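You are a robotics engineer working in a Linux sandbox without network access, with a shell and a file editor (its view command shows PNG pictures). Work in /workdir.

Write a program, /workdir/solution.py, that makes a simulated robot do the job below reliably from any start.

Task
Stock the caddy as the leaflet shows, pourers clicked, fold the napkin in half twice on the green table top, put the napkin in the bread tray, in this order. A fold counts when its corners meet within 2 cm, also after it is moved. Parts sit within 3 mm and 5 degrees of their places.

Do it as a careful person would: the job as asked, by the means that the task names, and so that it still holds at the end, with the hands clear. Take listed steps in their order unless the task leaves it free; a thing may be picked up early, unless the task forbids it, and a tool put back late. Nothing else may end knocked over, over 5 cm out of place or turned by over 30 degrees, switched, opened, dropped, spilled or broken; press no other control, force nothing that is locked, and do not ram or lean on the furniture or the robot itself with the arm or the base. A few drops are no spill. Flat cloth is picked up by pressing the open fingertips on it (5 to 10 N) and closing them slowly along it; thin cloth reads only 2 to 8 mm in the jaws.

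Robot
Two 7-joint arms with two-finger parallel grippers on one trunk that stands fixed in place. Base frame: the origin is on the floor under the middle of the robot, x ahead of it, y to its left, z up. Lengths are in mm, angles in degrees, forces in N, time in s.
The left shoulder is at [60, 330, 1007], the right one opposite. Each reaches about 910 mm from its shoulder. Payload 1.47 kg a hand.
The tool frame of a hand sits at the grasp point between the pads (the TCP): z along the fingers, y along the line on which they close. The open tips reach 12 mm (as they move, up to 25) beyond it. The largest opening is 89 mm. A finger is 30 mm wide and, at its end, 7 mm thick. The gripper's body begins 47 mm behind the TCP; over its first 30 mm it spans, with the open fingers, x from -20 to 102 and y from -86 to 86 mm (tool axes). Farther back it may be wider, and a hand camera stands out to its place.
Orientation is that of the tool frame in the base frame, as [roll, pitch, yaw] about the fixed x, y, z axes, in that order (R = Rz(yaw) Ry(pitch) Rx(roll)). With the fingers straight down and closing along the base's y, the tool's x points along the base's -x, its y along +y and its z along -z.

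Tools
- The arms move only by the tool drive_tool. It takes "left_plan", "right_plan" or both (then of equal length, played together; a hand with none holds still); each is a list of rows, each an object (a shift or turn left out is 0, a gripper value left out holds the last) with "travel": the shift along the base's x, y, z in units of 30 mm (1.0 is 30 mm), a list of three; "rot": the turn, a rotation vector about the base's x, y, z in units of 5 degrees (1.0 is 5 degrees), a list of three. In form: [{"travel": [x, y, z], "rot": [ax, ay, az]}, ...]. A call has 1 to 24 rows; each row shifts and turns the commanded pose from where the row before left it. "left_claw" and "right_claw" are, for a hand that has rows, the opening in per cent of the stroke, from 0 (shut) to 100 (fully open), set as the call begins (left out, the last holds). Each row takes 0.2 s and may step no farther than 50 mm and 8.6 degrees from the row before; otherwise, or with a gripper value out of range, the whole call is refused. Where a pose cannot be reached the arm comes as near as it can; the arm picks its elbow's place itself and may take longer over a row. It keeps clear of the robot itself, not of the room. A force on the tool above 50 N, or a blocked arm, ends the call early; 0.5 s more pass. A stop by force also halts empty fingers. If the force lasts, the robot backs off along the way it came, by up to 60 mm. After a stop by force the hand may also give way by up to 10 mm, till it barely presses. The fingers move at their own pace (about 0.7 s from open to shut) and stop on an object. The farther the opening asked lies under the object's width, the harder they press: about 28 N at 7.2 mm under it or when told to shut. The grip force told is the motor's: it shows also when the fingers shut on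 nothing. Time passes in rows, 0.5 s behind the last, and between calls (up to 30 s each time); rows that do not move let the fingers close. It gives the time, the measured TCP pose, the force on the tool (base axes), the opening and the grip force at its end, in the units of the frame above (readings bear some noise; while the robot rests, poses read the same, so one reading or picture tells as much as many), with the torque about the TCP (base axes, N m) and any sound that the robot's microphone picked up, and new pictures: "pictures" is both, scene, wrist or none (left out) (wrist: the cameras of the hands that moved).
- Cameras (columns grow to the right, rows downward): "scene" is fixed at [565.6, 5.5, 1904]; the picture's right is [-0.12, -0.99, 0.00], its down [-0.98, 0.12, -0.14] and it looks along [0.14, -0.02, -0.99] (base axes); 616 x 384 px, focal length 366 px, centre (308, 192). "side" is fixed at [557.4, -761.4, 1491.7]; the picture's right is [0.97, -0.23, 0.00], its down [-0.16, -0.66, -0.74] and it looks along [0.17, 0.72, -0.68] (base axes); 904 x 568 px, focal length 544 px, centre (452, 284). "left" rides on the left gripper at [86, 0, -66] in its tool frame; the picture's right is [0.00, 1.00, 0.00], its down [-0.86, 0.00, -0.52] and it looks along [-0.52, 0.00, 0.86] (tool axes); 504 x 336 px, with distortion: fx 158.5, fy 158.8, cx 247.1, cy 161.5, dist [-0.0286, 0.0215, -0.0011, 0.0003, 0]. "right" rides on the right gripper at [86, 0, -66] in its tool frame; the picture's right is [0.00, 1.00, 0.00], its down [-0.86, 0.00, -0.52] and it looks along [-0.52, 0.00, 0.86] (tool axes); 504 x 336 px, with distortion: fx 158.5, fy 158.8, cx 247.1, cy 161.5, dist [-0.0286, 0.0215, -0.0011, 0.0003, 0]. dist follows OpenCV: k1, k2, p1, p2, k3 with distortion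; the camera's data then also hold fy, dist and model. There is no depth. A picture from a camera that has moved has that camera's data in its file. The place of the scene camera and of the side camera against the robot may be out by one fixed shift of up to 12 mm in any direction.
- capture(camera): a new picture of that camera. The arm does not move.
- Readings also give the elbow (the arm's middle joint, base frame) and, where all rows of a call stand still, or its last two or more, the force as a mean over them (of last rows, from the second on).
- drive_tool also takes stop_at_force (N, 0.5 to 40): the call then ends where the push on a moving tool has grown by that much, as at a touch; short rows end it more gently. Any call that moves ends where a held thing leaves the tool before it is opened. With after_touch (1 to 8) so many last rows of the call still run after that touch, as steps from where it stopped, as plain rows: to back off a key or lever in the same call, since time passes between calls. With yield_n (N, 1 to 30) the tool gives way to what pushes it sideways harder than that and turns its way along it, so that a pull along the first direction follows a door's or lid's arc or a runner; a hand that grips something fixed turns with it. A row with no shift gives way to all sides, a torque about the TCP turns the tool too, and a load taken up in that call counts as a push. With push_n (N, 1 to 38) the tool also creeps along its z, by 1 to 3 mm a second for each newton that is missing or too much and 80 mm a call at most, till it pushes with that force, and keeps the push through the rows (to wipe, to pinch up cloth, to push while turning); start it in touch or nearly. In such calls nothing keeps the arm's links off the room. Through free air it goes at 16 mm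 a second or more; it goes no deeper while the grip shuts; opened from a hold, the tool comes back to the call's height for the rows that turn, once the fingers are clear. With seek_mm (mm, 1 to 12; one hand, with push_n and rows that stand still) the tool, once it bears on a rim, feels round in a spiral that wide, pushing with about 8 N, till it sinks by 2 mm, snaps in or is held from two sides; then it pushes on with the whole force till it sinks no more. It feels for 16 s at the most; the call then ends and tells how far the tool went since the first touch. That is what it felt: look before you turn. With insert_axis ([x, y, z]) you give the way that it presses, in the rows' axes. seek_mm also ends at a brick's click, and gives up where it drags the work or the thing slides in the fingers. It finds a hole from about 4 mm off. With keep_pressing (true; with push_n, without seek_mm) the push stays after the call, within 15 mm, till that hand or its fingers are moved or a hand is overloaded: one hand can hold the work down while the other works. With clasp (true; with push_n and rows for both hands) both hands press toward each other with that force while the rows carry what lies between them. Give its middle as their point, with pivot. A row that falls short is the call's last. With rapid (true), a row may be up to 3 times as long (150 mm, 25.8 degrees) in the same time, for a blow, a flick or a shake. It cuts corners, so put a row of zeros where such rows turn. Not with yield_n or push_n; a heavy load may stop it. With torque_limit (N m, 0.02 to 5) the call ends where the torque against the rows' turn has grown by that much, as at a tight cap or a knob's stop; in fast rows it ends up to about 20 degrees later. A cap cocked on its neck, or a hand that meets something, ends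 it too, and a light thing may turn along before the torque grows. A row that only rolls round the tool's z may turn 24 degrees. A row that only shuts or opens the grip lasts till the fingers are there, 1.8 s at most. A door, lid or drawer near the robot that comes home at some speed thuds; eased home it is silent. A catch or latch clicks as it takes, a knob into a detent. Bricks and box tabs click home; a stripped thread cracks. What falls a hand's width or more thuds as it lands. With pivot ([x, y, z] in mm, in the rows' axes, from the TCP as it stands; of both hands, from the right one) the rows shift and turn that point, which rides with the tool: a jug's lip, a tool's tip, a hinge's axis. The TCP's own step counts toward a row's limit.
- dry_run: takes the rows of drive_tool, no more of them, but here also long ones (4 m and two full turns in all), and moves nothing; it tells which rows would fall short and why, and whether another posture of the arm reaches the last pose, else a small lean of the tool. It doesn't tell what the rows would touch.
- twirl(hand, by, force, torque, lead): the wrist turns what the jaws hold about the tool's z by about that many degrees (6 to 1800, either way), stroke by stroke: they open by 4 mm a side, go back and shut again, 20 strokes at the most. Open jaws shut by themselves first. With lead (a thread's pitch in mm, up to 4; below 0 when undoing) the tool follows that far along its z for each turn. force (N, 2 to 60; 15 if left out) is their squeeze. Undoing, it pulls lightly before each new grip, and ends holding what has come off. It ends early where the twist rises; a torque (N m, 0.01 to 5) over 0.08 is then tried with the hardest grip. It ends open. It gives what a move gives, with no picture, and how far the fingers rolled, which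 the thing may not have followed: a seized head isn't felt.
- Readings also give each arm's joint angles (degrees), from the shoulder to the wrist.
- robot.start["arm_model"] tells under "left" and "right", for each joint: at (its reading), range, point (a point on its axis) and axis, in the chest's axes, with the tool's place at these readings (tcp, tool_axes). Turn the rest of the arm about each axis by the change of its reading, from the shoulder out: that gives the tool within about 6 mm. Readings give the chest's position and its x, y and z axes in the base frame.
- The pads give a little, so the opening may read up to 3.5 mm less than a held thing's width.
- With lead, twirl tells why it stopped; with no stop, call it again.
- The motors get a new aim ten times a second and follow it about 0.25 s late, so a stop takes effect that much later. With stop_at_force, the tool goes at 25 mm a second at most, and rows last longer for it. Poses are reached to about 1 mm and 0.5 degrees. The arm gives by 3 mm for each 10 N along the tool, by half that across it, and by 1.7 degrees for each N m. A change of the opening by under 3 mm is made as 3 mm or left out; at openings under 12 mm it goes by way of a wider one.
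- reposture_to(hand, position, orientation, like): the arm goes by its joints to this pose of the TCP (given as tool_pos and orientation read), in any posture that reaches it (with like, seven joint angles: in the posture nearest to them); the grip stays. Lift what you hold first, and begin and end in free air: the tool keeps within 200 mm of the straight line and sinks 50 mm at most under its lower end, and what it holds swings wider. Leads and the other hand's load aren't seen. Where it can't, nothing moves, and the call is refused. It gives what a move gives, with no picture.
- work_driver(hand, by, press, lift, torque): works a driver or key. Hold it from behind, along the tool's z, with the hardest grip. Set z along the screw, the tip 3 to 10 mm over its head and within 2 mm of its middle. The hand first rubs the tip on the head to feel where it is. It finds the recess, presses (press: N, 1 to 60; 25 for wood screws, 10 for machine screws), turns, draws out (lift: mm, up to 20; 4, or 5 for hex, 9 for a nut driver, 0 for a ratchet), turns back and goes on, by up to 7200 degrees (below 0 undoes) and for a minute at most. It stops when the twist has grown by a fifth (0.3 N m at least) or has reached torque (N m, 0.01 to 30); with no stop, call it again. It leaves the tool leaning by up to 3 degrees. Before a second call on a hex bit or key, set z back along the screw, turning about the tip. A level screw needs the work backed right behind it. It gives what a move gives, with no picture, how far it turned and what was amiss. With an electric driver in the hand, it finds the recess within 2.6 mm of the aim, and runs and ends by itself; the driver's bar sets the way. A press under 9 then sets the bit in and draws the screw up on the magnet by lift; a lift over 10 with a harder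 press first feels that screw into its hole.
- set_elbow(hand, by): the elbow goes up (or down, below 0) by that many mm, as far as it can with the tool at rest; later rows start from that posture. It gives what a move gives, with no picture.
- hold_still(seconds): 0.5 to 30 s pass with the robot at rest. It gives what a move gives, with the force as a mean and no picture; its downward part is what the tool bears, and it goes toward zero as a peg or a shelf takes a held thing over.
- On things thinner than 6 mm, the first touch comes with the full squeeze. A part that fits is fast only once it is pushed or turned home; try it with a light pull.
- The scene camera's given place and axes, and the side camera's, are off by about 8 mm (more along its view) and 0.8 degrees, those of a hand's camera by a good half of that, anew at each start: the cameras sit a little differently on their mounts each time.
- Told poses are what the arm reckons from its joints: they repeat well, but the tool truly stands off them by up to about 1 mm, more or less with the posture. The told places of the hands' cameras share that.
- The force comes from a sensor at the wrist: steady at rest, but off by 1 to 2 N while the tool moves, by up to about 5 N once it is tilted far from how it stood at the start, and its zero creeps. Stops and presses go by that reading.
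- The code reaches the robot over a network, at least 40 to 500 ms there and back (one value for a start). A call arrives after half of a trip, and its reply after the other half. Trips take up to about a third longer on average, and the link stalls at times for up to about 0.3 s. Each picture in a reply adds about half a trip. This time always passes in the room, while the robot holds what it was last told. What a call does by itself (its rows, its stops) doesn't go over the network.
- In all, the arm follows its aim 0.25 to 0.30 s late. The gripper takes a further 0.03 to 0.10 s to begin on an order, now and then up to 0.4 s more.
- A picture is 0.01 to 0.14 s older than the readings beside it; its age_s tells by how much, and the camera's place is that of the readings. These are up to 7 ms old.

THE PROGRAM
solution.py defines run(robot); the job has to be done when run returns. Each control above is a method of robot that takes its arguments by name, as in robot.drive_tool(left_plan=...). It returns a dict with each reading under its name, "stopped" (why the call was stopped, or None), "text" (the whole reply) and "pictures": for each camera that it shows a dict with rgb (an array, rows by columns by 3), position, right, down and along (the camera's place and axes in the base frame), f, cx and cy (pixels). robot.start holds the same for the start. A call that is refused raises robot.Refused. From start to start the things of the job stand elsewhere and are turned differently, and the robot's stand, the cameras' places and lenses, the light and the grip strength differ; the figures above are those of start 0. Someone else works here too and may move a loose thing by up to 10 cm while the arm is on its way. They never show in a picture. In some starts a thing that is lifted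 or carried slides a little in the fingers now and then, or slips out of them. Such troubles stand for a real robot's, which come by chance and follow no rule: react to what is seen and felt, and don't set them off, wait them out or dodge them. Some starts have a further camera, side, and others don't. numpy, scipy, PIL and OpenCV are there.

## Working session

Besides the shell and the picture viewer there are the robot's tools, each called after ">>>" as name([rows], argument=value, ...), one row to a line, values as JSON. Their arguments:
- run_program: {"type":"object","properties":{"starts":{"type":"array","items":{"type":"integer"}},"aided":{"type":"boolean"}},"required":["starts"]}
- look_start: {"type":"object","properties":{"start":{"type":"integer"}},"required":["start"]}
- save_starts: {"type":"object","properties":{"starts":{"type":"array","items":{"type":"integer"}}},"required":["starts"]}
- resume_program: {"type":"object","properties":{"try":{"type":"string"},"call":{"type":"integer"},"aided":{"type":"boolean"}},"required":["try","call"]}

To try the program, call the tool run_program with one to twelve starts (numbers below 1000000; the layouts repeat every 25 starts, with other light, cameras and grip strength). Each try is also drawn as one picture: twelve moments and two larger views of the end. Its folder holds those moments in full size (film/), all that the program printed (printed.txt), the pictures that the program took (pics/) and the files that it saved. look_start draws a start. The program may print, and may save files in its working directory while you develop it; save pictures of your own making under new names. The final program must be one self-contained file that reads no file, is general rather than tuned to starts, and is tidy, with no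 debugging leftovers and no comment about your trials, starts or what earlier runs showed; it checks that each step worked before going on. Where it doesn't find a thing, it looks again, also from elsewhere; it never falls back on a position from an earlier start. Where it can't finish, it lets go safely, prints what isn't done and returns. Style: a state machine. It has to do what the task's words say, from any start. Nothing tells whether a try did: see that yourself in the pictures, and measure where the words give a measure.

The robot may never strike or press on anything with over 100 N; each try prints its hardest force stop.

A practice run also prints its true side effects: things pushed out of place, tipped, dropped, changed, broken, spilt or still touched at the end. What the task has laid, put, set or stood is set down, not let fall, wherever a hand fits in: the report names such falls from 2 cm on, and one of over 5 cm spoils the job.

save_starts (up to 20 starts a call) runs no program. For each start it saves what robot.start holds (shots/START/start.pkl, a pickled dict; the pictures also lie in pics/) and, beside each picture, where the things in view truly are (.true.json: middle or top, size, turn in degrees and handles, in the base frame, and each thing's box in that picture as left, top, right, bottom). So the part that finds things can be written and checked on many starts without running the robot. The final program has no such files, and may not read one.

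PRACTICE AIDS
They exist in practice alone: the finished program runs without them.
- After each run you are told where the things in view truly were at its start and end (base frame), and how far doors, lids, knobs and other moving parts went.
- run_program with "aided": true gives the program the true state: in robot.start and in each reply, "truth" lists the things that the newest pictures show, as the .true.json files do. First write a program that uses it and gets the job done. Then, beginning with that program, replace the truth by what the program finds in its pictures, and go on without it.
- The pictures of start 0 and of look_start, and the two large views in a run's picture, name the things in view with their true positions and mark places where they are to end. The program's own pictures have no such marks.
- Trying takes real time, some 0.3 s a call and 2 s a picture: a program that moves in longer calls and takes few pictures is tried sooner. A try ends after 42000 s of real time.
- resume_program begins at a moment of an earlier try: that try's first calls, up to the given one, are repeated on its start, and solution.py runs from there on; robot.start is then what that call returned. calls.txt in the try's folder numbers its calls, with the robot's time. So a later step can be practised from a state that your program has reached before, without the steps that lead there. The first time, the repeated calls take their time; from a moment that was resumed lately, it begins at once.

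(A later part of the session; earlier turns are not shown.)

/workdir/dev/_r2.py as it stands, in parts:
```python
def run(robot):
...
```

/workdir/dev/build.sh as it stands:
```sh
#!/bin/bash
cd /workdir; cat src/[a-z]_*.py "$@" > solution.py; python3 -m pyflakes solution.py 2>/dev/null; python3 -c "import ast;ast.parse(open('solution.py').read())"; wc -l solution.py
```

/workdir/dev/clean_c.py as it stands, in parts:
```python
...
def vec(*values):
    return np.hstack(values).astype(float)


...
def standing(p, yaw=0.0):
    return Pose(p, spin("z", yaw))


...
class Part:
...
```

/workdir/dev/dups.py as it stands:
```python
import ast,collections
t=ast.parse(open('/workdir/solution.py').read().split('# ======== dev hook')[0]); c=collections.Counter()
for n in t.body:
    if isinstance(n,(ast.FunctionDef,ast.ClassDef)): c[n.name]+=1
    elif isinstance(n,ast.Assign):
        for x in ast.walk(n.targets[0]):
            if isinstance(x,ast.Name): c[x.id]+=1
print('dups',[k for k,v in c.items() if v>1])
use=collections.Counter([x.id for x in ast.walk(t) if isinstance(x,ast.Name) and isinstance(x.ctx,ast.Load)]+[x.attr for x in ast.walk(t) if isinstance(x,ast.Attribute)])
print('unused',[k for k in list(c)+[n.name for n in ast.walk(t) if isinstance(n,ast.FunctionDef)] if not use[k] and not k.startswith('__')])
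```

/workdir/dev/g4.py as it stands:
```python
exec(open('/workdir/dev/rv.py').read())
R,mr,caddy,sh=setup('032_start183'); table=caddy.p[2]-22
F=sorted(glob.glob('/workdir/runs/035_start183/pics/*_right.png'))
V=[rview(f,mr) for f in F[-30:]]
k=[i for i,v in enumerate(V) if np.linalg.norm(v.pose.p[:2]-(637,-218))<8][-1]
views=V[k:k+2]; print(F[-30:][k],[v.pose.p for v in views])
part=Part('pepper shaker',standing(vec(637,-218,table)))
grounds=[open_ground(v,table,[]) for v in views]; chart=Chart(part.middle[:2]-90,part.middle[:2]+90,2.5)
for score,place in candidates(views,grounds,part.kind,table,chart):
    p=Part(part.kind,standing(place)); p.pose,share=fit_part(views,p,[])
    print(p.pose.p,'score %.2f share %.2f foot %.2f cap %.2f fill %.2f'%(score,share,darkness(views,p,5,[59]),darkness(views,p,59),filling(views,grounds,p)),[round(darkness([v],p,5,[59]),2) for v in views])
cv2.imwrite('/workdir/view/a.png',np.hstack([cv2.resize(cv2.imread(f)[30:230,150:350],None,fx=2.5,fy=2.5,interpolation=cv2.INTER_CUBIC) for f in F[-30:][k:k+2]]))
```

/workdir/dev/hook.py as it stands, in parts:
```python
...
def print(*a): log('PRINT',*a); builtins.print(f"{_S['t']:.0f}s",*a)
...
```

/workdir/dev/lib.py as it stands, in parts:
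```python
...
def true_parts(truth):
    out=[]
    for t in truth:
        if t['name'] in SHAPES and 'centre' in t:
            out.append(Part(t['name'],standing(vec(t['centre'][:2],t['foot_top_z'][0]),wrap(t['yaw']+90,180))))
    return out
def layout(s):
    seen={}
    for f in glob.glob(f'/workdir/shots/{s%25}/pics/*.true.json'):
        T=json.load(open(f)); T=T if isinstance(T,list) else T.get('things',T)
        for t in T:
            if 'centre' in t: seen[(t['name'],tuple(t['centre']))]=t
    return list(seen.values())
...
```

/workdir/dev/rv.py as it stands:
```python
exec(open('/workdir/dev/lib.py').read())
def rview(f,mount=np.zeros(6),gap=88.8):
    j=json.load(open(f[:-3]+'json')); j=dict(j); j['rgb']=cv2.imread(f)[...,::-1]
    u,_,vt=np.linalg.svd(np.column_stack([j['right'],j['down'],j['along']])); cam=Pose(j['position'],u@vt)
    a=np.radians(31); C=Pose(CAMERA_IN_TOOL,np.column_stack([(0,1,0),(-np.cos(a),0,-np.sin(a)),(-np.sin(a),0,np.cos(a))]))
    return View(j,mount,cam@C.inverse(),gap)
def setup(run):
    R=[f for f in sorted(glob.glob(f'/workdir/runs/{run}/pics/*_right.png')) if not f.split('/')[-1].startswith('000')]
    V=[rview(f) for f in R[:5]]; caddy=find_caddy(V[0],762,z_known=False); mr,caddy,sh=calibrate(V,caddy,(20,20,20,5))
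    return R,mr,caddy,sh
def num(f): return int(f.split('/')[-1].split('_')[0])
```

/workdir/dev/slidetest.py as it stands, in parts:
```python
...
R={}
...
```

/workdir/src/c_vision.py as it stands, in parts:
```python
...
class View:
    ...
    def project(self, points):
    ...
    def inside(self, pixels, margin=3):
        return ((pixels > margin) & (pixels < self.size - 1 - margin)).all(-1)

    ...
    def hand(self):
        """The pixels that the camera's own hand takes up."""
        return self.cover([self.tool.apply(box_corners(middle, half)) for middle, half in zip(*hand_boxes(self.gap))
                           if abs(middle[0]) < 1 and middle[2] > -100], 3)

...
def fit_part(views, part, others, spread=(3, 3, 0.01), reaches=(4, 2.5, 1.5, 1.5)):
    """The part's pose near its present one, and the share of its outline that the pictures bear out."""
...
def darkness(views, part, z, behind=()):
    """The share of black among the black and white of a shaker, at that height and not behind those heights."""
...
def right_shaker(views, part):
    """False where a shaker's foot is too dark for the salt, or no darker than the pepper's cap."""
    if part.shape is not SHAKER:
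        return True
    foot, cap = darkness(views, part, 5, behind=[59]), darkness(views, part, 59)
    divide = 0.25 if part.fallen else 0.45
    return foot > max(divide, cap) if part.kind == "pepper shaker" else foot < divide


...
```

```bash
cd /workdir; sed -i 's/divide = 0.25 if part.fallen else 0.45/divide = 0.25 if part.fallen else 0.62/' src/c_vision.py; cat > dev/g5.py <<'E'
exec(open('/workdir/dev/rv.py').read())
from multiprocessing import Pool
def one(run):
    s=int(run.split('start')[1]); R,mr,caddy,sh=setup(run); table=caddy.p[2]-22
    views=[rview(f,mr) for f in R[5:10]]; out=[]
    for kind in ('salt shaker','pepper shaker'):
        t=[p for p in true_parts(layout(s)) if p.kind==kind][0]
        pose,share=fit_part(views,Part(kind,standing(vec(t.pose.p[:2],table))),[]); t.pose=pose
        for v in views:
            d=np.linalg.norm((v.pose.p-t.pose.p)[:2])
            if v.inside(v.project(t.pose.p[None]),20).all() and d<220 and not v.hand()[tuple(np.int32(v.project(t.pose.p[None])[0][::-1]))]:
                out.append((kind=='pepper shaker',d,darkness([v],t,5,[59])))
    return out
runs=sorted(r.split('/')[-1] for k in ('031','032') for r in glob.glob(f'/workdir/runs/{k}_start*'))
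cv2.setNumThreads(1)
with Pool(4) as p: O=np.array(sum(p.map(one,runs),[]),float)
for k in (0,1):
    for a,b in ((0,40),(40,80),(80,130),(130,220)):
        v=np.sort(O[(O[:,0]==k)&(O[:,1]>=a)&(O[:,1]<b),2]); print(k,a,b,len(v),v[:4].round(2),v[-4:].round(2))
E
python3 dev/g5.py; cat src/d_arms.py src/e_plan.py src/e_right.py
```

```text
0 0 40 1 [0.5] [0.5]
0 40 80 20 [0.05 0.05 0.05 0.05] [0.15 0.19 0.5  0.5 ]
0 80 130 34 [0.03 0.04 0.04 0.04] [0.39 0.4  0.41 0.5 ]
0 130 220 20 [0.02 0.02 0.03 0.07] [0.26 0.26 0.27 0.37]
1 0 40 2 [0.5 0.5] [0.5 0.5]
1 40 80 18 [0.5  0.67 0.69 0.69] [0.89 0.89 0.93 0.95]
1 80 130 23 [0.82 0.92 0.94 0.94] [0.99 0.99 0.99 0.99]
1 130 220 46 [0.86 0.98 0.99 0.99] [0.99 0.99 0.99 0.99]
# ---------------------------------------------------------------- the arms

STROKE = 89.0
PAD_WIDTH, PAD_LENGTH = 30.0, 37.0
CAMERA_IN_TOOL = vec(86, 0, -66)
LEVEL_TILT = 31.0          # the tilt at which a hand camera looks straight down
SHOULDERS = {"left": vec(60, 330, 1007), "right": vec(60, -330, 1007)}
WRIST_BACK, WRIST_OFFSET, ARM_LENGTH = 300.0, 76.0, 625.0
EASY_POSTURE = [0, -5, 0, 105, 0, 75, 0]
GIVE = 1.0                 # how far the aim lies beyond the tool, in mm for each N that it pushes with
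SPLAY = 0.13               # the share of that by which the tool creeps outwards under a downward push


def facing(heading, tilt):
    """Fingers down, their tips and the camera swung towards the heading."""
    return spin("z", heading) @ spin("y", -tilt) @ np.diag([1.0, -1.0, -1.0])


def tip_reach(gap):
    """How far the fingertips stand beyond the TCP; they swing on 55 mm links."""
    return math.sqrt(55.0 ** 2 - (gap / 2 - 9) ** 2) - 30.3


def camera_at(place, heading=0.0, tilt=LEVEL_TILT):
    R = facing(heading, tilt)
    return Pose(place - R @ CAMERA_IN_TOOL, R)


def rest_pose(hand):
    return Pose(vec(480, SHOULDERS[hand][1], 1080), facing(0, 0))


def hand_boxes(gap):
    """The hand as boxes in the tool frame: their middles and half sizes."""
    tip, face = tip_reach(gap), gap / 2
    boxes = [(-22, 22, -45, 45, -75, -47), (-38, 38, -52, 52, -210, -75), (-58, -36, -20, 20, -138, -88),
             (70, 108, -15, 15, -98, -58), (35, 85, -8, 8, -140, -80)]
    for inner, outer, back, front in ((face, face + 7, tip - 12, tip), (face, face + 11, tip - 38, tip - 12),
                                      (face, face + 19, tip - 47, tip - 38), (face, face + 33, tip - 61, tip - 47),
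                                      (20, max(face + 41, 55), -100, tip - 61)):
        boxes += [(-15, 15, inner, outer, back, front), (-15, 15, -outer, -inner, back, front)]
    boxes = np.array(boxes, float).reshape(-1, 3, 2)
    return boxes.mean(2), np.ptp(boxes, axis=2) / 2


class Arms:
    """Moves the hands along straight legs, always from their measured poses."""

    def __init__(self, robot):
        self.robot = robot
        self.reply = robot.start
        self.mounts = {hand: np.zeros(6) for hand in SHOULDERS}
        self.clicked = False

    def pose(self, hand):
        return Pose(self.reply[hand + "_tool_pos"], spin("xyz", self.reply[hand + "_orientation"]))

    def gap(self, hand):
        return self.reply[hand + "_finger_gap"]

    def force(self, hand):
        return np.array(self.reply[hand + "_ft_force"], float)

    def rows(self, ways, step, turn):
        rows = {hand: [] for hand in ways}
        here = {hand: self.pose(hand) for hand in ways}
        for poses in zip(*ways.values()):
            legs = {hand: (to.p - here[hand].p, turn_between(here[hand].R, to.R))
                    for hand, to in zip(ways, poses)}
            count = max(1, *(math.ceil(max(np.linalg.norm(shift) / step, np.linalg.norm(rot) / turn))
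                             for shift, rot in legs.values()))
            for hand, (shift, rot) in legs.items():
                rows[hand] += [{"travel": (shift / count / 30).tolist(), "rot": (rot / count / 5).tolist()}] * count
            here = dict(zip(ways, poses))
        return rows

    def drive(self, rows, gap=None, **options):
        claws = {} if gap is None else {hand + "_claw": float(np.clip(100 * gap / STROKE, 0, 100)) for hand in rows}
        for first in range(0, len(next(iter(rows.values()))), 24):
            plans = {hand + "_plan": plan[first:first + 24] for hand, plan in rows.items()}
            self.reply = self.robot.drive_tool(**plans, **claws, **options)
            self.clicked |= any(sound in str(self.reply.get("heard")) for sound in ("snap", "click"))
            if self.reply["stopped"]:
                break
        return self.reply["stopped"]

    def move_both(self, ways, step=45.0, turn=8.0, **options):
        """Gives the reason for which the move was stopped, or None."""
        return self.drive(self.rows(ways, step, turn), **options)

    def move(self, hand, *poses, **options):
        return self.move_both({hand: poses}, **options)

    def shift(self, hand, by, **options):
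        return self.move(hand, self.pose(hand).shifted(by), **options)

    def stay(self, *hands, rows=1, **options):
        return self.drive({hand: [{"travel": [0, 0, 0]}] * rows for hand in hands}, **options)

    def reached(self, hand, pose, within=4.0):
        return np.linalg.norm(pose.p - self.pose(hand).p) < within

    def settle(self, hand, pose):
        """Takes up what the last move left over."""
        for _ in range(2):
            if self.reached(hand, pose, 0.3) and np.linalg.norm(turn_between(self.pose(hand).R, pose.R)) < 0.3:
                break
            self.move(hand, pose)

    def downwards(self, hand):
        """The way to push so that the tool presses straight down."""
        return unit(-UP - SPLAY * towards(bearing(self.pose(hand).p - SHOULDERS[hand])))

    def ease(self, hand, rise=0.0):
        """Takes the push off what the tool bears on, and rises by that much."""
        self.shift(hand, rise * UP - max(0.0, self.force(hand)[2] - 1) * GIVE * self.downwards(hand), step=10)

    def can_reach(self, hand, *poses):
        reply = self.robot.dry_run(**{hand + "_plan": self.rows({hand: poses}, 2000, 360)[hand]})
        return "fall short" not in reply["text"]

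    def look(self, hand, *poses, **options):
        """A picture from the last of the poses, taken at rest."""
        rows = self.rows({hand: poses}, 45.0, 8.0)[hand]
        if self.drive({hand: rows + [{"travel": [0, 0, 0]}]}, **options):
            self.stay(hand)
        picture = self.robot.capture(camera=hand)["pictures"][hand]
        return View(picture, self.mounts[hand], self.pose(hand), self.gap(hand))

    def wound_up(self, hand):
        """Whether the arm has drifted from its easy posture, so that its joints may run to their ends."""
        angles = self.reply[hand + "_joint angles"]
        return (np.abs(angles[::2]) > (35, 35, 120, 120)).any() or angles[1] < -30 or angles[3] < 30 or angles[5] < -10

    def reposture(self, hand, pose=None, like=EASY_POSTURE):
        """Goes by the joints. Where that way is refused, the elbow first comes half way round, higher up."""
        def go(to, angles):
            try:
                self.reply = self.robot.reposture_to(
                    hand=hand, position=to.p.tolist(), like=list(angles),
                    orientation=Rotation.from_matrix(to.R).as_euler("xyz", degrees=True).tolist())
            except self.robot.Refused:
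                return False
            return True

        pose = pose or rest_pose(hand)
        for tries in range(4):
            if go(pose, like):
                return
            now = np.array(self.reply[hand + "_joint angles"], float)
            halfway = (now + (np.array(like) - now) * vec([0.5] * 6, 0)).tolist()
            if not go(self.pose(hand).shifted(30 * UP), halfway) or tries > 1:
                self.move(hand, self.pose(hand).blend(rest_pose(hand), 0.5))
        raise Trouble(f"could not bring the {hand} arm into posture")


# ---------------------------------------------------------------- planning a grasp

AMPLE = 9.0                # more room than this is worth nothing
TILTS = (25, 32, 40, 48)
OPENING = 12.0             # the jaws' opening over a part's width, to take it
RELEASE = 7.0              # and to let it go


def grasp_frame(shape, heading, tilt):
    """The tool's pose against the foot of an upright part whose axis runs through the pads' middle."""
    R = facing(heading, tilt)
    middle = shape.grip_low + PAD_WIDTH / 2 * abs(R[2, 0]) + PAD_LENGTH / 2 * abs(R[2, 2])
    return Pose(middle * UP - R[:, 2] * (tip_reach(shape.width) - PAD_LENGTH / 2), R)


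def hand_room(poses, gap, points):
    """The least distance between the hand at any of the poses and the points."""
    middles, halves = hand_boxes(gap)
    local = np.vstack([pose.local(points) for pose in poses])
    local = local[(np.abs(local - vec(25, 0, -90)) < vec(110, 110, 140)).all(1)].astype(np.float32)
    least = 20.0
    for middle, half in zip(middles, halves):
        if len(local):
            outside = np.abs(local - middle) - half
            distance = np.linalg.norm(np.maximum(outside, 0), axis=1) + np.minimum(outside.max(1), 0)
            least = min(least, distance.min())
    return least


def load_room(feet, shape, points):
    """The least distance between an upright part with its foot at any of those places and the points."""
    offsets = points[None] - np.array(feet)[:, None]
    beside = np.linalg.norm(offsets[..., :2], axis=2) - shape.radius
    return float(np.maximum(beside, -offsets[..., 2]).min(initial=20.0))


def strain(hand, pose):
    """How far the pose stretches the arm; at 1 it is nearly straight."""
    x, y, z = pose.local(SHOULDERS[hand])
    return math.hypot(math.hypot(x, y) - WRIST_OFFSET, z + WRIST_BACK) / ARM_LENGTH


def along(poses, spacing):
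    """Poses at about that spacing along straight legs."""
    dense = [poses[0]]
    for a, b in zip(poses, poses[1:]):
        length = max(np.linalg.norm(b.p - a.p), 2 * np.linalg.norm(turn_between(a.R, b.R)))
        dense += [a.blend(b, s) for s in np.linspace(0, 1, 2 + int(length / spacing))[1:]]
    return dense


@dataclass
class Plan:
    room: float
    worth: float
    tilt: float
    pick_heading: float
    place_heading: float
    way_out: list          # shifts from the seat, along which the hand comes and goes


def pick_options(hand, part, tilt, others):
    """For each heading from which the part can be taken: its worth, the room left and the heading."""
    shape = part.shape
    outward = bearing(part.pose.p - SHOULDERS[hand])
    headings = [part.pose.yaw] if shape.plate else outward + np.arange(-90, 91, 10)
    for heading in headings:
        pose = grasp_frame(shape, heading, tilt).shifted(part.pose.p)
        if strain(hand, pose) < 1:
            room = hand_room([pose.shifted(z * UP) for z in (0, 10, 25, 50, 80)], shape.width + OPENING, others)
            yield min(room, AMPLE) - abs(wrap(heading - outward)) / 45, room, heading


def place_options(hand, shape, seat, depth, tilt, others):
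    """The same for setting a part on its seat, with the way that the hand takes."""
    turns = [0] if shape.plate else np.arange(-45, 46, 9)
    for turn, back in itertools.product(turns, (0, 45)):
        heading = seat.yaw + turn
        pose = grasp_frame(shape, heading, tilt).shifted(seat.p)
        clear = (depth + 10) * UP
        way = [clear, clear + 55 * UP - back * towards(heading), clear + 110 * UP - 45 * towards(heading)]
        if strain(hand, pose) < 1 and max(strain(hand, pose.shifted(shift)) for shift in way) < 1.015:
            poses = along([pose] + [pose.shifted(shift) for shift in way], 12)
            room = min(hand_room(poses, shape.width + RELEASE, others),
                       load_room([seat.p + p.p - pose.p for p in poses if p.p[2] >= pose.p[2] + clear[2]],
                                 shape, others))
            yield min(room, AMPLE) - abs(turn) / 45 - back / 90, room, heading, way


def plan_transfer(hand, part, seat, depth, others):
    """The ways to bring the part to its seat, each with its own tilt, the roomiest first."""
    plans = []
    for tilt in TILTS:
        pick = max(pick_options(hand, part, tilt, others), key=lambda o: o[0], default=None)
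        place = max(place_options(hand, part.shape, seat, depth, tilt, others), key=lambda o: o[0], default=None)
        if pick and place:
            worth = min(pick[0], place[0]) + 0.3 * max(pick[0], place[0]) - abs(tilt - 35) / 15
            plans.append(Plan(min(pick[1], place[1]), worth, tilt, pick[2], place[2], place[3]))
    return sorted(plans, key=lambda plan: -plan.worth)


def carry_height(start, end, shape, held, others):
    """The lowest height of the TCP at which hand and part pass safely over everything between two poses."""
    for z in np.arange(max(start.p[2] + 15, end.p[2]), start.p[2] + 300, 12):
        poses = along([start.at_height(z), end.at_height(z)], 15)
        if min(hand_room(poses[1:-1] or poses, shape.width, others),
               load_room([(pose @ held).p for pose in poses], shape, others)) > AMPLE:
            break
    return z


# ---------------------------------------------------------------- planning for a fallen or hemmed-in part

STANDING_TILT = 62.0       # the hand's tilt as it stands a part up; flatter, its body would touch the table
TURN_LEFT = 15.0           # a part as tall as it is wide is let go with that lean, and settles by itself


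def with_tips_at(place, R, gap):
    return Pose(place - R[:, 2] * tip_reach(gap), R)


def lying_grip(part, heading, tilt, aside=0.0):
    """The tool's pose across a lying part, with the fingertips just off the table; aside is along the part."""
    R, middle = facing(heading, tilt), part.pose.apply((part.shape.grip_low + PAD_WIDTH / 2 + aside) * UP)
    return with_tips_at(vec(middle[:2], part.floor + 3 + PAD_WIDTH / 2 * abs(R[2, 0])), R, part.shape.width)


def lying_tilt(shape, lean):
    """The hand's tilt on a part that lies at that lean, with the grip in which it is stood up."""
    return STANDING_TILT - lean + TURN_LEFT * 2 * shape.pieces[0][0][0] / shape.height


def turning_grips(part):
    """The grips that stand a lying part up or lay an inverted one down, each with the hand's tilt at the end."""
    shape = part.shape
    if part.inverted:
        for heading in (0, 25, -25, 50, -50, 75, -75):
            tips = vec(part.middle[:2], part.floor + 18) + (shape.radius - 11) * towards(heading)
            yield with_tips_at(tips, facing(heading, STANDING_TILT), shape.width), lying_tilt(shape, 90)
    elif part.fallen:
        yield lying_grip(part, bearing(part.pose.R[:, 2]), lying_tilt(shape, part.pose.lean)), STANDING_TILT


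def moving_grips(part):
    """The same for grips that only bring a part to where there is more room."""
    shape = part.shape
    if part.inverted or not part.fallen:
        for tilt, heading in itertools.product((0, 25, 45), [part.pose.yaw] if shape.plate else range(-90, 91, 15)):
            yield grasp_frame(shape, heading, tilt).shifted(vec(part.middle[:2], part.floor)), tilt
    else:
        for aside, tilt, turn in itertools.product((0, -0.2, 0.2), (0, 15, -15, 30, -30, 45, 60),
                                                   (0, 180, 15, -15, 165, 195)):
            yield lying_grip(part, bearing(part.pose.R[:, 2]) + turn, tilt, aside * shape.height), tilt


def grip_room(hand, pose, shape, others):
    """The room for the open hand on its way down to that pose; none if it is out of reach."""
    if strain(hand, pose) > 0.98:
        return 0.0
    return hand_room([pose.shifted(z * UP) for z in (0, 15, 40, 80)], shape.width + OPENING, others)


def set_downs(hand, part, held, tilt, spots, others):
    """The tool's poses that set the part down at one of the spots, so that it can be taken again."""
    def roomy(pose):
        return grip_room(hand, pose, part.shape, others) > AMPLE / 2

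    for spot, turn in itertools.product(spots, (0, 30, -30, 60, -60, 90, -90, 120, -120)):
        put = resting(part.kind, facing(bearing(spot - SHOULDERS[hand]) + turn, tilt) @ held.R, spot)
        tool = put.pose @ held.inverse()
        if roomy(tool) and (not put.fallen or any(roomy(grip) for grip, _ in turning_grips(put))):
            yield tool


def swing_height(start, end, part, held, others):
    """The lowest height of the TCP at which the hand can turn the part over between two poses."""
    tree, skin = cKDTree(others), held.apply(part.shape.skin())
    for z in np.arange(max(start.p[2], end.p[2]) + 15, part.floor + 330, 15):
        poses = along([start.at_height(z), end.at_height(z)], 15)
        load = np.vstack([pose.apply(skin) for pose in poses])
        rooms = hand_room(poses, part.shape.width, others), tree.query(load)[0].min(), load[:, 2].min() - part.floor
        if min(rooms) > AMPLE:
            break
    return z


def plan_moves_aside(hand, part, spots, others):
    """Ways to move a part on towards standing free, the best first: the tool's poses from grip to release."""
    everything = np.vstack([others, part.skin()])
    for grip, tilt in itertools.chain(turning_grips(part), moving_grips(part)):
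        if grip_room(hand, grip, part.shape, everything) > 1:
            held = grip.inverse() @ part.pose
            for end in itertools.islice(set_downs(hand, part, held, tilt, spots, others), 4):
                z = swing_height(grip, end, part, held, others)
                yield [grip, grip.at_height(z), end.at_height(z), end]
```

```bash
cd /workdir; cat src/f_caddy.py src/i_run.py
```

```text
# ---------------------------------------------------------------- the caddy's states

TABLE_GUESS = 740.0        # only starts the calibration, which measures the table's height
OVERVIEW = vec(680, -250, 1150)
SURVEY_SPOTS = (((690, -420), (540, -380), (540, -130), (690, -90)),
                ((760, -500), (560, -520), (600, -250), (560, 20), (760, 0)))
LOOK_HEIGHT = 320.0        # of the camera over the table; the hand then clears the stocked caddy
LIFT_OFF = 24.0
FAR_BLUR = 4.0             # how far off the caddy may seem in a picture that isn't taken from over it
PROBES = [0.75 * math.sqrt(k) * towards(137.5 * k) for k in range(36)]   # spread evenly round an aim, nearest first


class Stocking:
    """The states that stock the caddy with the right hand. Each returns the next one."""

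    hand = "right"

    def __init__(self, arms):
        self.arms = arms
        self.steps = list(LEAFLET)
        self.parts = []
        self.tries = Counter()
        self.views, self.unsure, self.trail = [], [], []
        self.caddy = self.part = self.plan = self.held = self.first_look = None

    @property
    def step(self):
        return self.steps[0]

    @property
    def table(self):
        return self.caddy.p[2] - CADDY_SIZE[2]

    def attempt(self, what, most):
        """Counts a try at something within the present step, and gives its number."""
        self.tries[what, len(self.steps)] += 1
        if self.tries[what, len(self.steps)] > most:
            raise Trouble(f"could not {what}")
        return self.tries[what, len(self.steps)]

    def others(self):
        return [part for part in self.parts if part is not self.part]

    def obstacles(self):
        return np.vstack([part.skin() for part in self.others()] + [caddy_skin(self.caddy)])

    def seat(self):
        """Where the present step's part is to stand."""
        mouth = self.caddy.apply(vec(WELLS[self.step.well][:2], 0))
        for part in self.parts:
            if part.seated and part.kind == self.step.onto:
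                mouth = vec((mouth[:2] + part.top[:2]) / 2, part.top[2])
        return standing(mouth - self.step.depth * UP, self.caddy.yaw)

    def look_from(self, spot, height=LOOK_HEIGHT, gap=STROKE):
        """Rises clear of everything and looks straight down on the spot."""
        here, there = self.arms.pose(self.hand), camera_at(vec(spot[:2], self.table + height))
        if here.p[2] < there.p[2] - 30:
            self.arms.move(self.hand, here.at_height(there.p[2]))
        return self.arms.look(self.hand, there, gap=gap)

    def unwind(self):
        if self.arms.wound_up(self.hand):
            self.arms.move(self.hand, self.arms.pose(self.hand).at_height(rest_pose(self.hand).p[2]))
            self.arms.reposture(self.hand)

    def follow_caddy(self, view, parts, blur=0.0):
        """Keeps the caddy's pose, and that of the parts in it, up to date. A shift within the blur is not heeded."""
        caddy = track_caddy(view, self.caddy, parts)
        if caddy is None or np.abs(caddy_skin(caddy) - caddy_skin(self.caddy)).max() < blur:
            return
        for part in self.parts:
            if part.seated:
                part.pose = caddy @ self.caddy.inverse() @ part.pose
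        self.caddy = caddy

    def unmoved(self, view):
        """False if the view shows bare table where a loose part should be. Two surveys settle such a doubt."""
        for part in self.parts:
            if (not part.seated and self.tries["doubt", part.kind] < 2 and view.inside(view.project(part.top), 30)
                    and (likeness(view, part, self.parts, "green") or 0) > 0.8):
                print(f"The {part.kind} is not where it was.")
                self.tries["doubt", part.kind] += 1
                return False
        return True

    def undone(self):
        return [f"the {step.kind} ({step.well})" for step in self.steps]

    def let_go(self):
        if self.first_look and self.part and abs(self.arms.gap(self.hand) - self.part.shape.width) < 4:
            self.put_back()

    def begin(self):
        for hand in SHOULDERS:
            self.arms.reposture(hand)
        return self.calibrate_right

    def calibrate_right(self):
        arms = self.arms
        self.attempt("find the caddy", 3)
        aside = (self.tries.total() - 1) * vec(-40, 110, 0)
        views = [arms.look(self.hand, camera_at(OVERVIEW + aside), gap=STROKE)]
        caddy = find_caddy(views[0], TABLE_GUESS + CADDY_SIZE[2], z_known=False)
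        if caddy is None:
            return self.calibrate_right
        for offset, heading, tilt in (((-10, 0), 0, 31), ((-40, 55), 50, 31), ((-95, 0), 0, 56), ((-40, -65), -50, 31)):
            views.append(arms.look(self.hand, camera_at(caddy.p + vec(offset, 265), heading, tilt)))
        mount, self.caddy, share = calibrate(views, caddy, (20, 20, 20, 5))
        if share < 0.7:
            return self.calibrate_right
        arms.mounts[self.hand] = mount
        return self.calibrate_left

    def calibrate_left(self):
        arms = self.arms
        self.attempt("calibrate the left camera", 2)
        arms.move(self.hand, rest_pose(self.hand).shifted(vec(0, -90, 0)))
        views = [arms.look("left", camera_at(self.caddy.p + vec(offset, 275), heading, tilt), gap=STROKE)
                 for offset, heading, tilt in (((-70, 175), 0, 35), ((-90, 145), -40, 40), ((-110, 95), -80, 35))]
        arms.move("left", rest_pose("left"))
        mount, _, share = calibrate(views, self.caddy, (0.3, 0.3, 0.01, 0.05))
        if share < 0.6:
            return self.calibrate_left
        arms.mounts["left"] = mount
        return self.find_parts

    def missing(self, parts):
        """Whether fewer loose parts of this step's kind are among them than are still needed."""
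        needed = sum(step.kind == self.step.kind for step in self.steps)
        return sum(part.kind == self.step.kind and not part.seated for part in parts) < needed

    def find_parts(self):
        """Finds the loose parts that are not known to stand where they did; if need be, from other places too.

        Where a part stays missing, another may have been mistaken for it, so all are then sought afresh.
        """
        seated = [part for part in self.parts if part.seated]
        if self.attempt(f"find the {self.step.kind}", 6) > 2 and self.missing(self.parts):
            self.parts = seated
        for spots in SURVEY_SPOTS:
            self.unwind()
            self.views = views = [self.look_from(OVERVIEW, OVERVIEW[2] - self.table)]
            self.follow_caddy(views[0], seated, FAR_BLUR)
            views += [self.look_from(spot, LOOK_HEIGHT + 25) for spot in spots]
            kept = [part for part in self.others() if not part.seated and still_there(views, part, self.parts)]
            wanted = Counter(step.kind for step in self.steps) - Counter(part.kind for part in kept)
            find = find_any_way if self.parts else find_upright
            new = survey(views, self.caddy, wanted.elements(), seated + kept, find)
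            if self.part and self.missing(kept + new) and not self.part.shape.plate:
                new += filter(None, [find_on_caddy(views, self.caddy, self.step.kind, seated + kept + new)])
            if len(new) == wanted.total():
                break
        new = [part for part in new if np.linalg.norm(part.pose.p - self.seat().p) > 5]
        self.unsure = new if self.parts else []
        self.parts = seated + kept + new
        return self.examine

    def examine(self):
        """Looks closely at each part that has come to rest somewhere new, to tell how it stands or lies."""
        for part in self.unsure:
            self.parts.remove(part)
            views = [self.look_from(part.middle - back * towards(0)) for back in (0, 110)]
            self.parts += filter(None, [find_closely(views, self.caddy, part, self.parts)])
        return self.check if self.part and self.missing(self.parts) else self.choose

    def choose(self):
        """Picks the part for this step, makes sure that all is as known, and plans the transfer."""
        choices = [part for part in self.parts if part.kind == self.step.kind and not part.seated]
        if not choices:
            return self.find_parts
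        for part in choices:
            if part.fallen:
                self.part = part
                return self.take_aside
        self.arms.clicked = False
        self.attempt(f"bring the {self.step.kind} to its place", 9)
        self.unwind()
        view = self.look_from(choices[0].pose.p, gap=choices[0].shape.width + OPENING)
        self.follow_caddy(view, self.parts, FAR_BLUR)
        if not self.unmoved(view):
            return self.find_parts
        ways = []
        for self.part in choices:
            ways += [(plan, self.part) for plan in
                     plan_transfer(self.hand, self.part, self.seat(), self.step.depth, self.obstacles())]
        for self.plan, self.part in sorted(ways, key=lambda way: -way[0].worth):
            pick = grasp_frame(self.part.shape, self.plan.pick_heading, self.plan.tilt).shifted(self.part.pose.p)
            place = grasp_frame(self.part.shape, self.plan.place_heading, self.plan.tilt).shifted(self.seat().p)
            if self.plan.room > 1 and self.arms.can_reach(self.hand, pick, place.shifted(self.plan.way_out[-1]), place):
                return self.take
        self.tries["no room", len(self.steps)] += 1
        return self.find_parts if self.tries["no room", len(self.steps)] == 1 else self.take_aside

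    def take(self):
        arms, part, shape = self.arms, self.part, self.part.shape

        def grasp():
            heading = part.pose.yaw if shape.plate else self.plan.pick_heading
            return grasp_frame(shape, heading, self.plan.tilt).shifted(part.pose.p), heading

        hover = grasp()[0].shifted(max(shape.height - shape.grip_low + 10, 35) * UP)
        view = arms.look(self.hand, hover.at_height(arms.pose(self.hand).p[2]), hover)
        pose, share = fit_part([view], part, self.parts)
        if share < 0.45 or np.linalg.norm(pose.p - part.pose.p) > 5 or not self.unmoved(view):
            return self.find_parts
        part.pose = pose
        target, heading = grasp()
        stopped = arms.move(self.hand, target.at_height(hover.p[2]), target.shifted(5 * UP), step=20)
        if not stopped and arms.move(self.hand, target, step=5, stop_at_force=5):
            arms.shift(self.hand, 0.7 * UP)
        if arms.reached(self.hand, target):
            arms.stay(self.hand, gap=0)
        if abs(arms.gap(self.hand) - shape.width + 1) > 3:
            arms.stay(self.hand, gap=shape.width + OPENING)
            return self.find_parts
        self.first_look = arms.look(self.hand)
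        self.held = self.first_look.tool.inverse() @ standing(part.pose.p, heading)
        self.held.p[1] = 0.0
        self.trail = []
        return self.lift

    def slid(self, view):
        """Whether the part no longer shows in the jaws as it did. Each step heeds that twice at the most."""
        self.part.pose = view.tool @ self.held
        if (self.tries["slid", len(self.steps)] > 1
                or grip_likeness(self.first_look, view, self.part.shape, self.held) > 0.4):
            return False
        print(f"The {self.step.kind} has slid in the jaws.")
        self.tries["slid", len(self.steps)] += 1
        return True

    def lift(self):
        self.arms.shift(self.hand, LIFT_OFF * UP, step=8)
        view = self.arms.look(self.hand)
        return self.put_back if not self.holding() or self.slid(view) else self.carry

    def put_back(self):
        """Sets the part down where it stood, for a new grip; it may hang lower in the jaws than it did."""
        arms, taken = self.arms, self.first_look.tool
        if self.holding() and self.trail:
            way = [arms.pose(self.hand), *self.trail[::-1], taken.shifted(5 * UP)]
            arms.move(self.hand, *[pose.shifted(30 * UP) for pose in way], step=25)
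        if not self.holding():
            return self.lost
        arms.move(self.hand, taken.shifted(-6 * UP), step=4, stop_at_force=3)
        arms.stay(self.hand, gap=self.part.shape.width + OPENING)
        self.part.pose = taken @ self.held
        return self.choose

    def holding(self):
        return self.arms.gap(self.hand) > self.part.shape.width - 4

    def seated_tool(self):
        """The tool's pose at which the held part stands on its seat."""
        seat = self.seat()
        return standing(seat.p, seat.yaw if self.part.shape.plate else self.plan.place_heading) @ self.held.inverse()

    def carry(self):
        arms = self.arms
        start, end = arms.pose(self.hand), self.seated_tool().shifted(self.plan.way_out[1])
        z = carry_height(start, end, self.part.shape, self.held, self.obstacles())
        self.trail = [start.at_height(z), end.at_height(z), end]
        arms.move(self.hand, *self.trail, step=25)
        return self.aim if self.holding() and arms.reached(self.hand, end, 6) else self.put_back

    def aim(self):
        """Looks at the caddy and at the part in the jaws, and brings the part just over its seat."""
        arms = self.arms
        view = arms.look(self.hand, self.seated_tool().shifted(self.plan.way_out[1]))
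        self.part.pose = view.tool @ self.held
        # A pourer's black cap shows too little between the fingers, so it goes by feel alone.
        if not self.holding() or (not self.step.clicks and self.slid(view)):
            return self.put_back
        self.follow_caddy(view, self.parts)
        above = self.seated_tool().shifted(self.plan.way_out[0])
        if arms.move(self.hand, above, step=5, stop_at_force=5):
            return self.put_back
        arms.settle(self.hand, above)
        if not self.holding() or not arms.reached(self.hand, above):
            return self.put_back
        return self.probe if self.step.clicks else self.insert

    def probe(self):
        """Touches down lightly round the aim till the cap sinks over the neck. A firm push on the rim would cock it."""
        arms, goal, clear = self.arms, self.seated_tool(), self.plan.way_out[0]
        for k, aside in enumerate(PROBES):
            if k:
                arms.move(self.hand, arms.pose(self.hand).at_height(goal.p[2] + clear[2]), goal.shifted(aside + clear))
            arms.move(self.hand, goal.shifted(aside - 2 * UP), step=2.5, stop_at_force=3)
            if not self.holding():
                return self.lost
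            if arms.pose(self.hand).p[2] - goal.p[2] < self.step.depth - 4:
                return self.insert
        arms.shift(self.hand, clear, step=10)
        return self.put_back

    def insert(self):
        """Lowers the part by feel. Where it bears on a rim, the hand feels round for the opening."""
        arms, goal, depth = self.arms, self.seated_tool(), self.step.depth

        def short():
            return arms.pose(self.hand).p[2] - goal.p[2]

        for force in (6, 13):
            if short() > 1.5 and not arms.clicked:
                arms.shift(self.hand, -(short() + 8 + force * GIVE) * UP, step=4, stop_at_force=force)
        if short() > depth - 4 and self.holding():
            arms.stay(self.hand, push_n=10, seek_mm=5, insert_axis=[0, 0, -1])
        arms.ease(self.hand)
        if not self.holding():
            return self.lost
        if short() > depth - 4:
            self.tries["rim", len(self.steps)] += 1
            arms.move(self.hand, arms.pose(self.hand).shifted(self.plan.way_out[0]), step=10)
            return self.aim if self.tries["rim", len(self.steps)] % 2 else self.put_back
        arms.stay(self.hand, gap=self.part.shape.width + RELEASE)
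        self.part.pose = self.seat()
        self.held = arms.pose(self.hand).inverse() @ standing(self.part.pose.p, (arms.pose(self.hand) @ self.held).yaw)
        return self.click if self.step.clicks and not arms.clicked else self.withdraw

    def click(self):
        """Presses the pourer home with the fingertips on its cap, on both sides of the spout."""
        arms = self.arms
        self.attempt("click the pourer", 6)
        R = facing(self.plan.place_heading, self.plan.tilt)
        cap = self.part.pose.p + (self.part.shape.pieces[0][-1][1] + 2) * UP - 1.5 * towards(self.plan.place_heading)
        on_cap = Pose(cap - R @ vec(-PAD_WIDTH / 2, 0, tip_reach(13)), R)
        arms.move(self.hand, arms.pose(self.hand).at_height(on_cap.p[2] + 6), on_cap.shifted(6 * UP), step=15)
        if not arms.reached(self.hand, on_cap.shifted(6 * UP)):
            return self.withdraw
        arms.stay(self.hand, gap=13)
        arms.move(self.hand, on_cap.shifted(-10 * UP), step=3, stop_at_force=4)
        for force in (18, 28, 38):
            if not arms.clicked:
                arms.stay(self.hand, rows=3, push_n=force, insert_axis=arms.downwards(self.hand).tolist())
        if not arms.clicked:
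            arms.shift(self.hand, 6 * GIVE * arms.downwards(self.hand), step=2)
        arms.ease(self.hand, rise=6)
        arms.stay(self.hand, gap=self.part.shape.width + RELEASE)
        return self.withdraw

    def take_off(self):
        """Takes a pourer that won't click off its bottle, to begin anew. If the bottle rises too, it is set back."""
        arms, shape = self.arms, self.part.shape
        print("The pourer has not clicked.")
        grip = grasp_frame(shape, self.plan.place_heading, self.plan.tilt).shifted(self.part.pose.p + 2 * UP)
        unloaded = arms.force(self.hand)[2]
        arms.move(self.hand, grip, step=4, stop_at_force=4)
        arms.stay(self.hand, gap=0)
        arms.shift(self.hand, 7 * UP, step=2)
        if self.holding() and unloaded - arms.force(self.hand)[2] < 1:
            arms.shift(self.hand, self.plan.way_out[0], step=8)
            return self.put_back
        arms.move(self.hand, grip, step=2, stop_at_force=4)
        arms.stay(self.hand, gap=shape.width + RELEASE)
        return self.click

    def withdraw(self):
        here, base = self.arms.pose(self.hand), self.seated_tool()
        way = [Pose(vec(here.p[:2], base.p[2]) + shift, here.R) for shift in self.plan.way_out]
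        self.arms.move(self.hand, *[pose for pose in way if pose.p[2] > here.p[2]], step=25)
        return self.check

    def check(self):
        """Looks from above and from the front whether the part stands in its place."""
        part, seat = self.part, self.seat()
        height = max(LOOK_HEIGHT - 20, seat.p[2] + part.shape.height - self.table + 190)
        views = [self.look_from(seat.p - back * towards(seat.yaw), height) for back in (0, 110)]
        part.pose = seat
        self.follow_caddy(views[0], self.parts)
        part.pose = self.seat()
        pose, share = fit_part(views, part, self.parts)
        raised = fit_part(views, Part(part.kind, part.pose.shifted(12 * UP)), self.others())[1]
        colour = max(likeness(view, part, self.parts) or 0 for view in views)
        least = 0.6 if part.shape.plate and self.tries["lost", part.kind] else 0.45
        if share < max(least, raised - 0.15) or colour < 0.3 or np.linalg.norm(pose.p - part.pose.p) > 5:
            print(f"The {part.kind} is not in its place.")
            return self.find_parts
        part.pose = standing((pose.p + part.pose.p) / 2, seat.yaw)
        if self.step.clicks and not self.arms.clicked:
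            part.pose = pose
            above = grasp_frame(part.shape, self.plan.place_heading, self.plan.tilt).shifted(part.pose.p)
            self.arms.move(self.hand, *[above.shifted(shift) for shift in self.plan.way_out[:0:-1]],
                           above.shifted(30 * UP), gap=part.shape.width + RELEASE)
            return self.click if self.tries["click the pourer", len(self.steps)] % 2 else self.take_off
        self.parts = self.others() + [part]
        part.seated, self.part = True, None
        self.steps.pop(0)
        return self.choose if self.steps else None

    def lost(self):
        print(f"The {self.part.kind} has left the jaws.")
        self.tries["lost", self.part.kind] += 1
        self.arms.stay(self.hand, gap=self.part.shape.width + OPENING)
        return self.find_parts

    def ways_aside(self, part):
        """The ways within reach to move that part to a bare spot or, failing those, one of its loose neighbours."""
        spots = bare_spots(self.views, self.table, self.parts, SHOULDERS[self.hand])
        loose = [other for other in self.parts if not other.seated and math.dist(other.middle, part.middle) < 130]
        for self.part in sorted(loose, key=lambda other: math.dist(other.middle, part.middle))[:3]:
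            for grip, *trail in itertools.islice(plan_moves_aside(self.hand, self.part, spots, self.obstacles()), 16):
                above = grip.at_height(max(self.arms.pose(self.hand).p[2], trail[0].p[2]))
                if self.arms.can_reach(self.hand, above, grip, *trail):
                    yield above, grip, *trail

    def take_aside(self):
        """Grips a fallen or hemmed-in part, for the move that brings it nearer to standing free."""
        self.attempt(f"get the {self.step.kind} to stand free", 7)
        self.unwind()
        way = next(self.ways_aside(self.part), None)
        if way is None:
            raise Trouble(f"could not find room to take the {self.step.kind}")
        above, grip, *self.trail = way
        arms, part, width = self.arms, self.part, self.part.shape.width
        print(f"The {part.kind} has to be {'stood up' if part.fallen else 'moved aside'}.")
        self.held = grip.inverse() @ part.pose
        view = arms.look(self.hand, above, grip.shifted(60 * UP), gap=width + OPENING)
        pose, share = fit_part([view], part, self.parts)
        if share < 0.25 or (likeness(view, part, self.parts, "green") or 0) > 0.8:
            return self.find_parts
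        grip = pose @ self.held.inverse()
        stopped = arms.move(self.hand, grip.shifted(60 * UP), grip.shifted(25 * UP), step=20)
        if stopped or arms.move(self.hand, grip, step=5, stop_at_force=4):
            arms.ease(self.hand, rise=3)
        if arms.reached(self.hand, grip, 9):
            arms.stay(self.hand, gap=0)
        if abs(arms.gap(self.hand) - width) > 4:
            arms.stay(self.hand, gap=width + OPENING)
            return self.find_parts
        return self.set_aside

    def set_aside(self):
        """Swings the part over to a bare spot and sets it down by feel."""
        arms, (up, over, end) = self.arms, self.trail
        arms.move(self.hand, arms.pose(self.hand).at_height(up.p[2]), over, end.shifted(12 * UP), step=20, turn=6)
        if not self.holding():
            return self.lost
        arms.move(self.hand, arms.pose(self.hand).at_height(end.p[2] - 5), step=4, stop_at_force=3)
        arms.ease(self.hand)
        arms.stay(self.hand, gap=self.part.shape.width + OPENING)
        self.part.pose = end @ self.held
        self.unsure = [self.part]
        return self.examine


# ---------------------------------------------------------------- the job

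def park(arms):
    """Takes both hands straight up, clear of everything."""
    for hand in SHOULDERS:
        here = arms.pose(hand)
        if here.p[2] < rest_pose(hand).p[2] - 120:
            arms.move(hand, here.at_height(rest_pose(hand).p[2] - 60))


def run(robot):
    arms = Arms(robot)
    stocking = Stocking(arms)
    jobs = [stocking, Folding(arms, stocking)]
    try:
        while jobs:
            state = jobs[0].begin
            while state:
                state = state()
            jobs.pop(0)
        print("The caddy is stocked, and the napkin lies folded in the bread tray.")
    except (Trouble, robot.Refused) as trouble:
        print(f"Stopped: {trouble}. Not done:", ", ".join(item for job in jobs for item in job.undone()))
        jobs[0].let_go()
    park(arms)
```

```bash
cd /workdir; python3 dev/g4.py; dev/build.sh; awk 'length>120' src/*.py; python3 dev/dups.py; cp solution.py dev/clean_d.py; rm -rf dev/src_clean_d; cp -r src dev/src_clean_d; grep -n "open(\|truth\|hook" solution.py
```

```text
/workdir/runs/035_start183/pics/622_right.png [array([ 637.36, -214.96, 1058.54]), array([ 528.56, -215.37, 1058.73])]
[ 637.99 -217.73  740.15] score 0.61 share 0.56 foot 0.98 cap 0.05 fill 0.81 [np.float32(0.5), np.float32(0.98)]
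2066 solution.py
dups []
unused []
```

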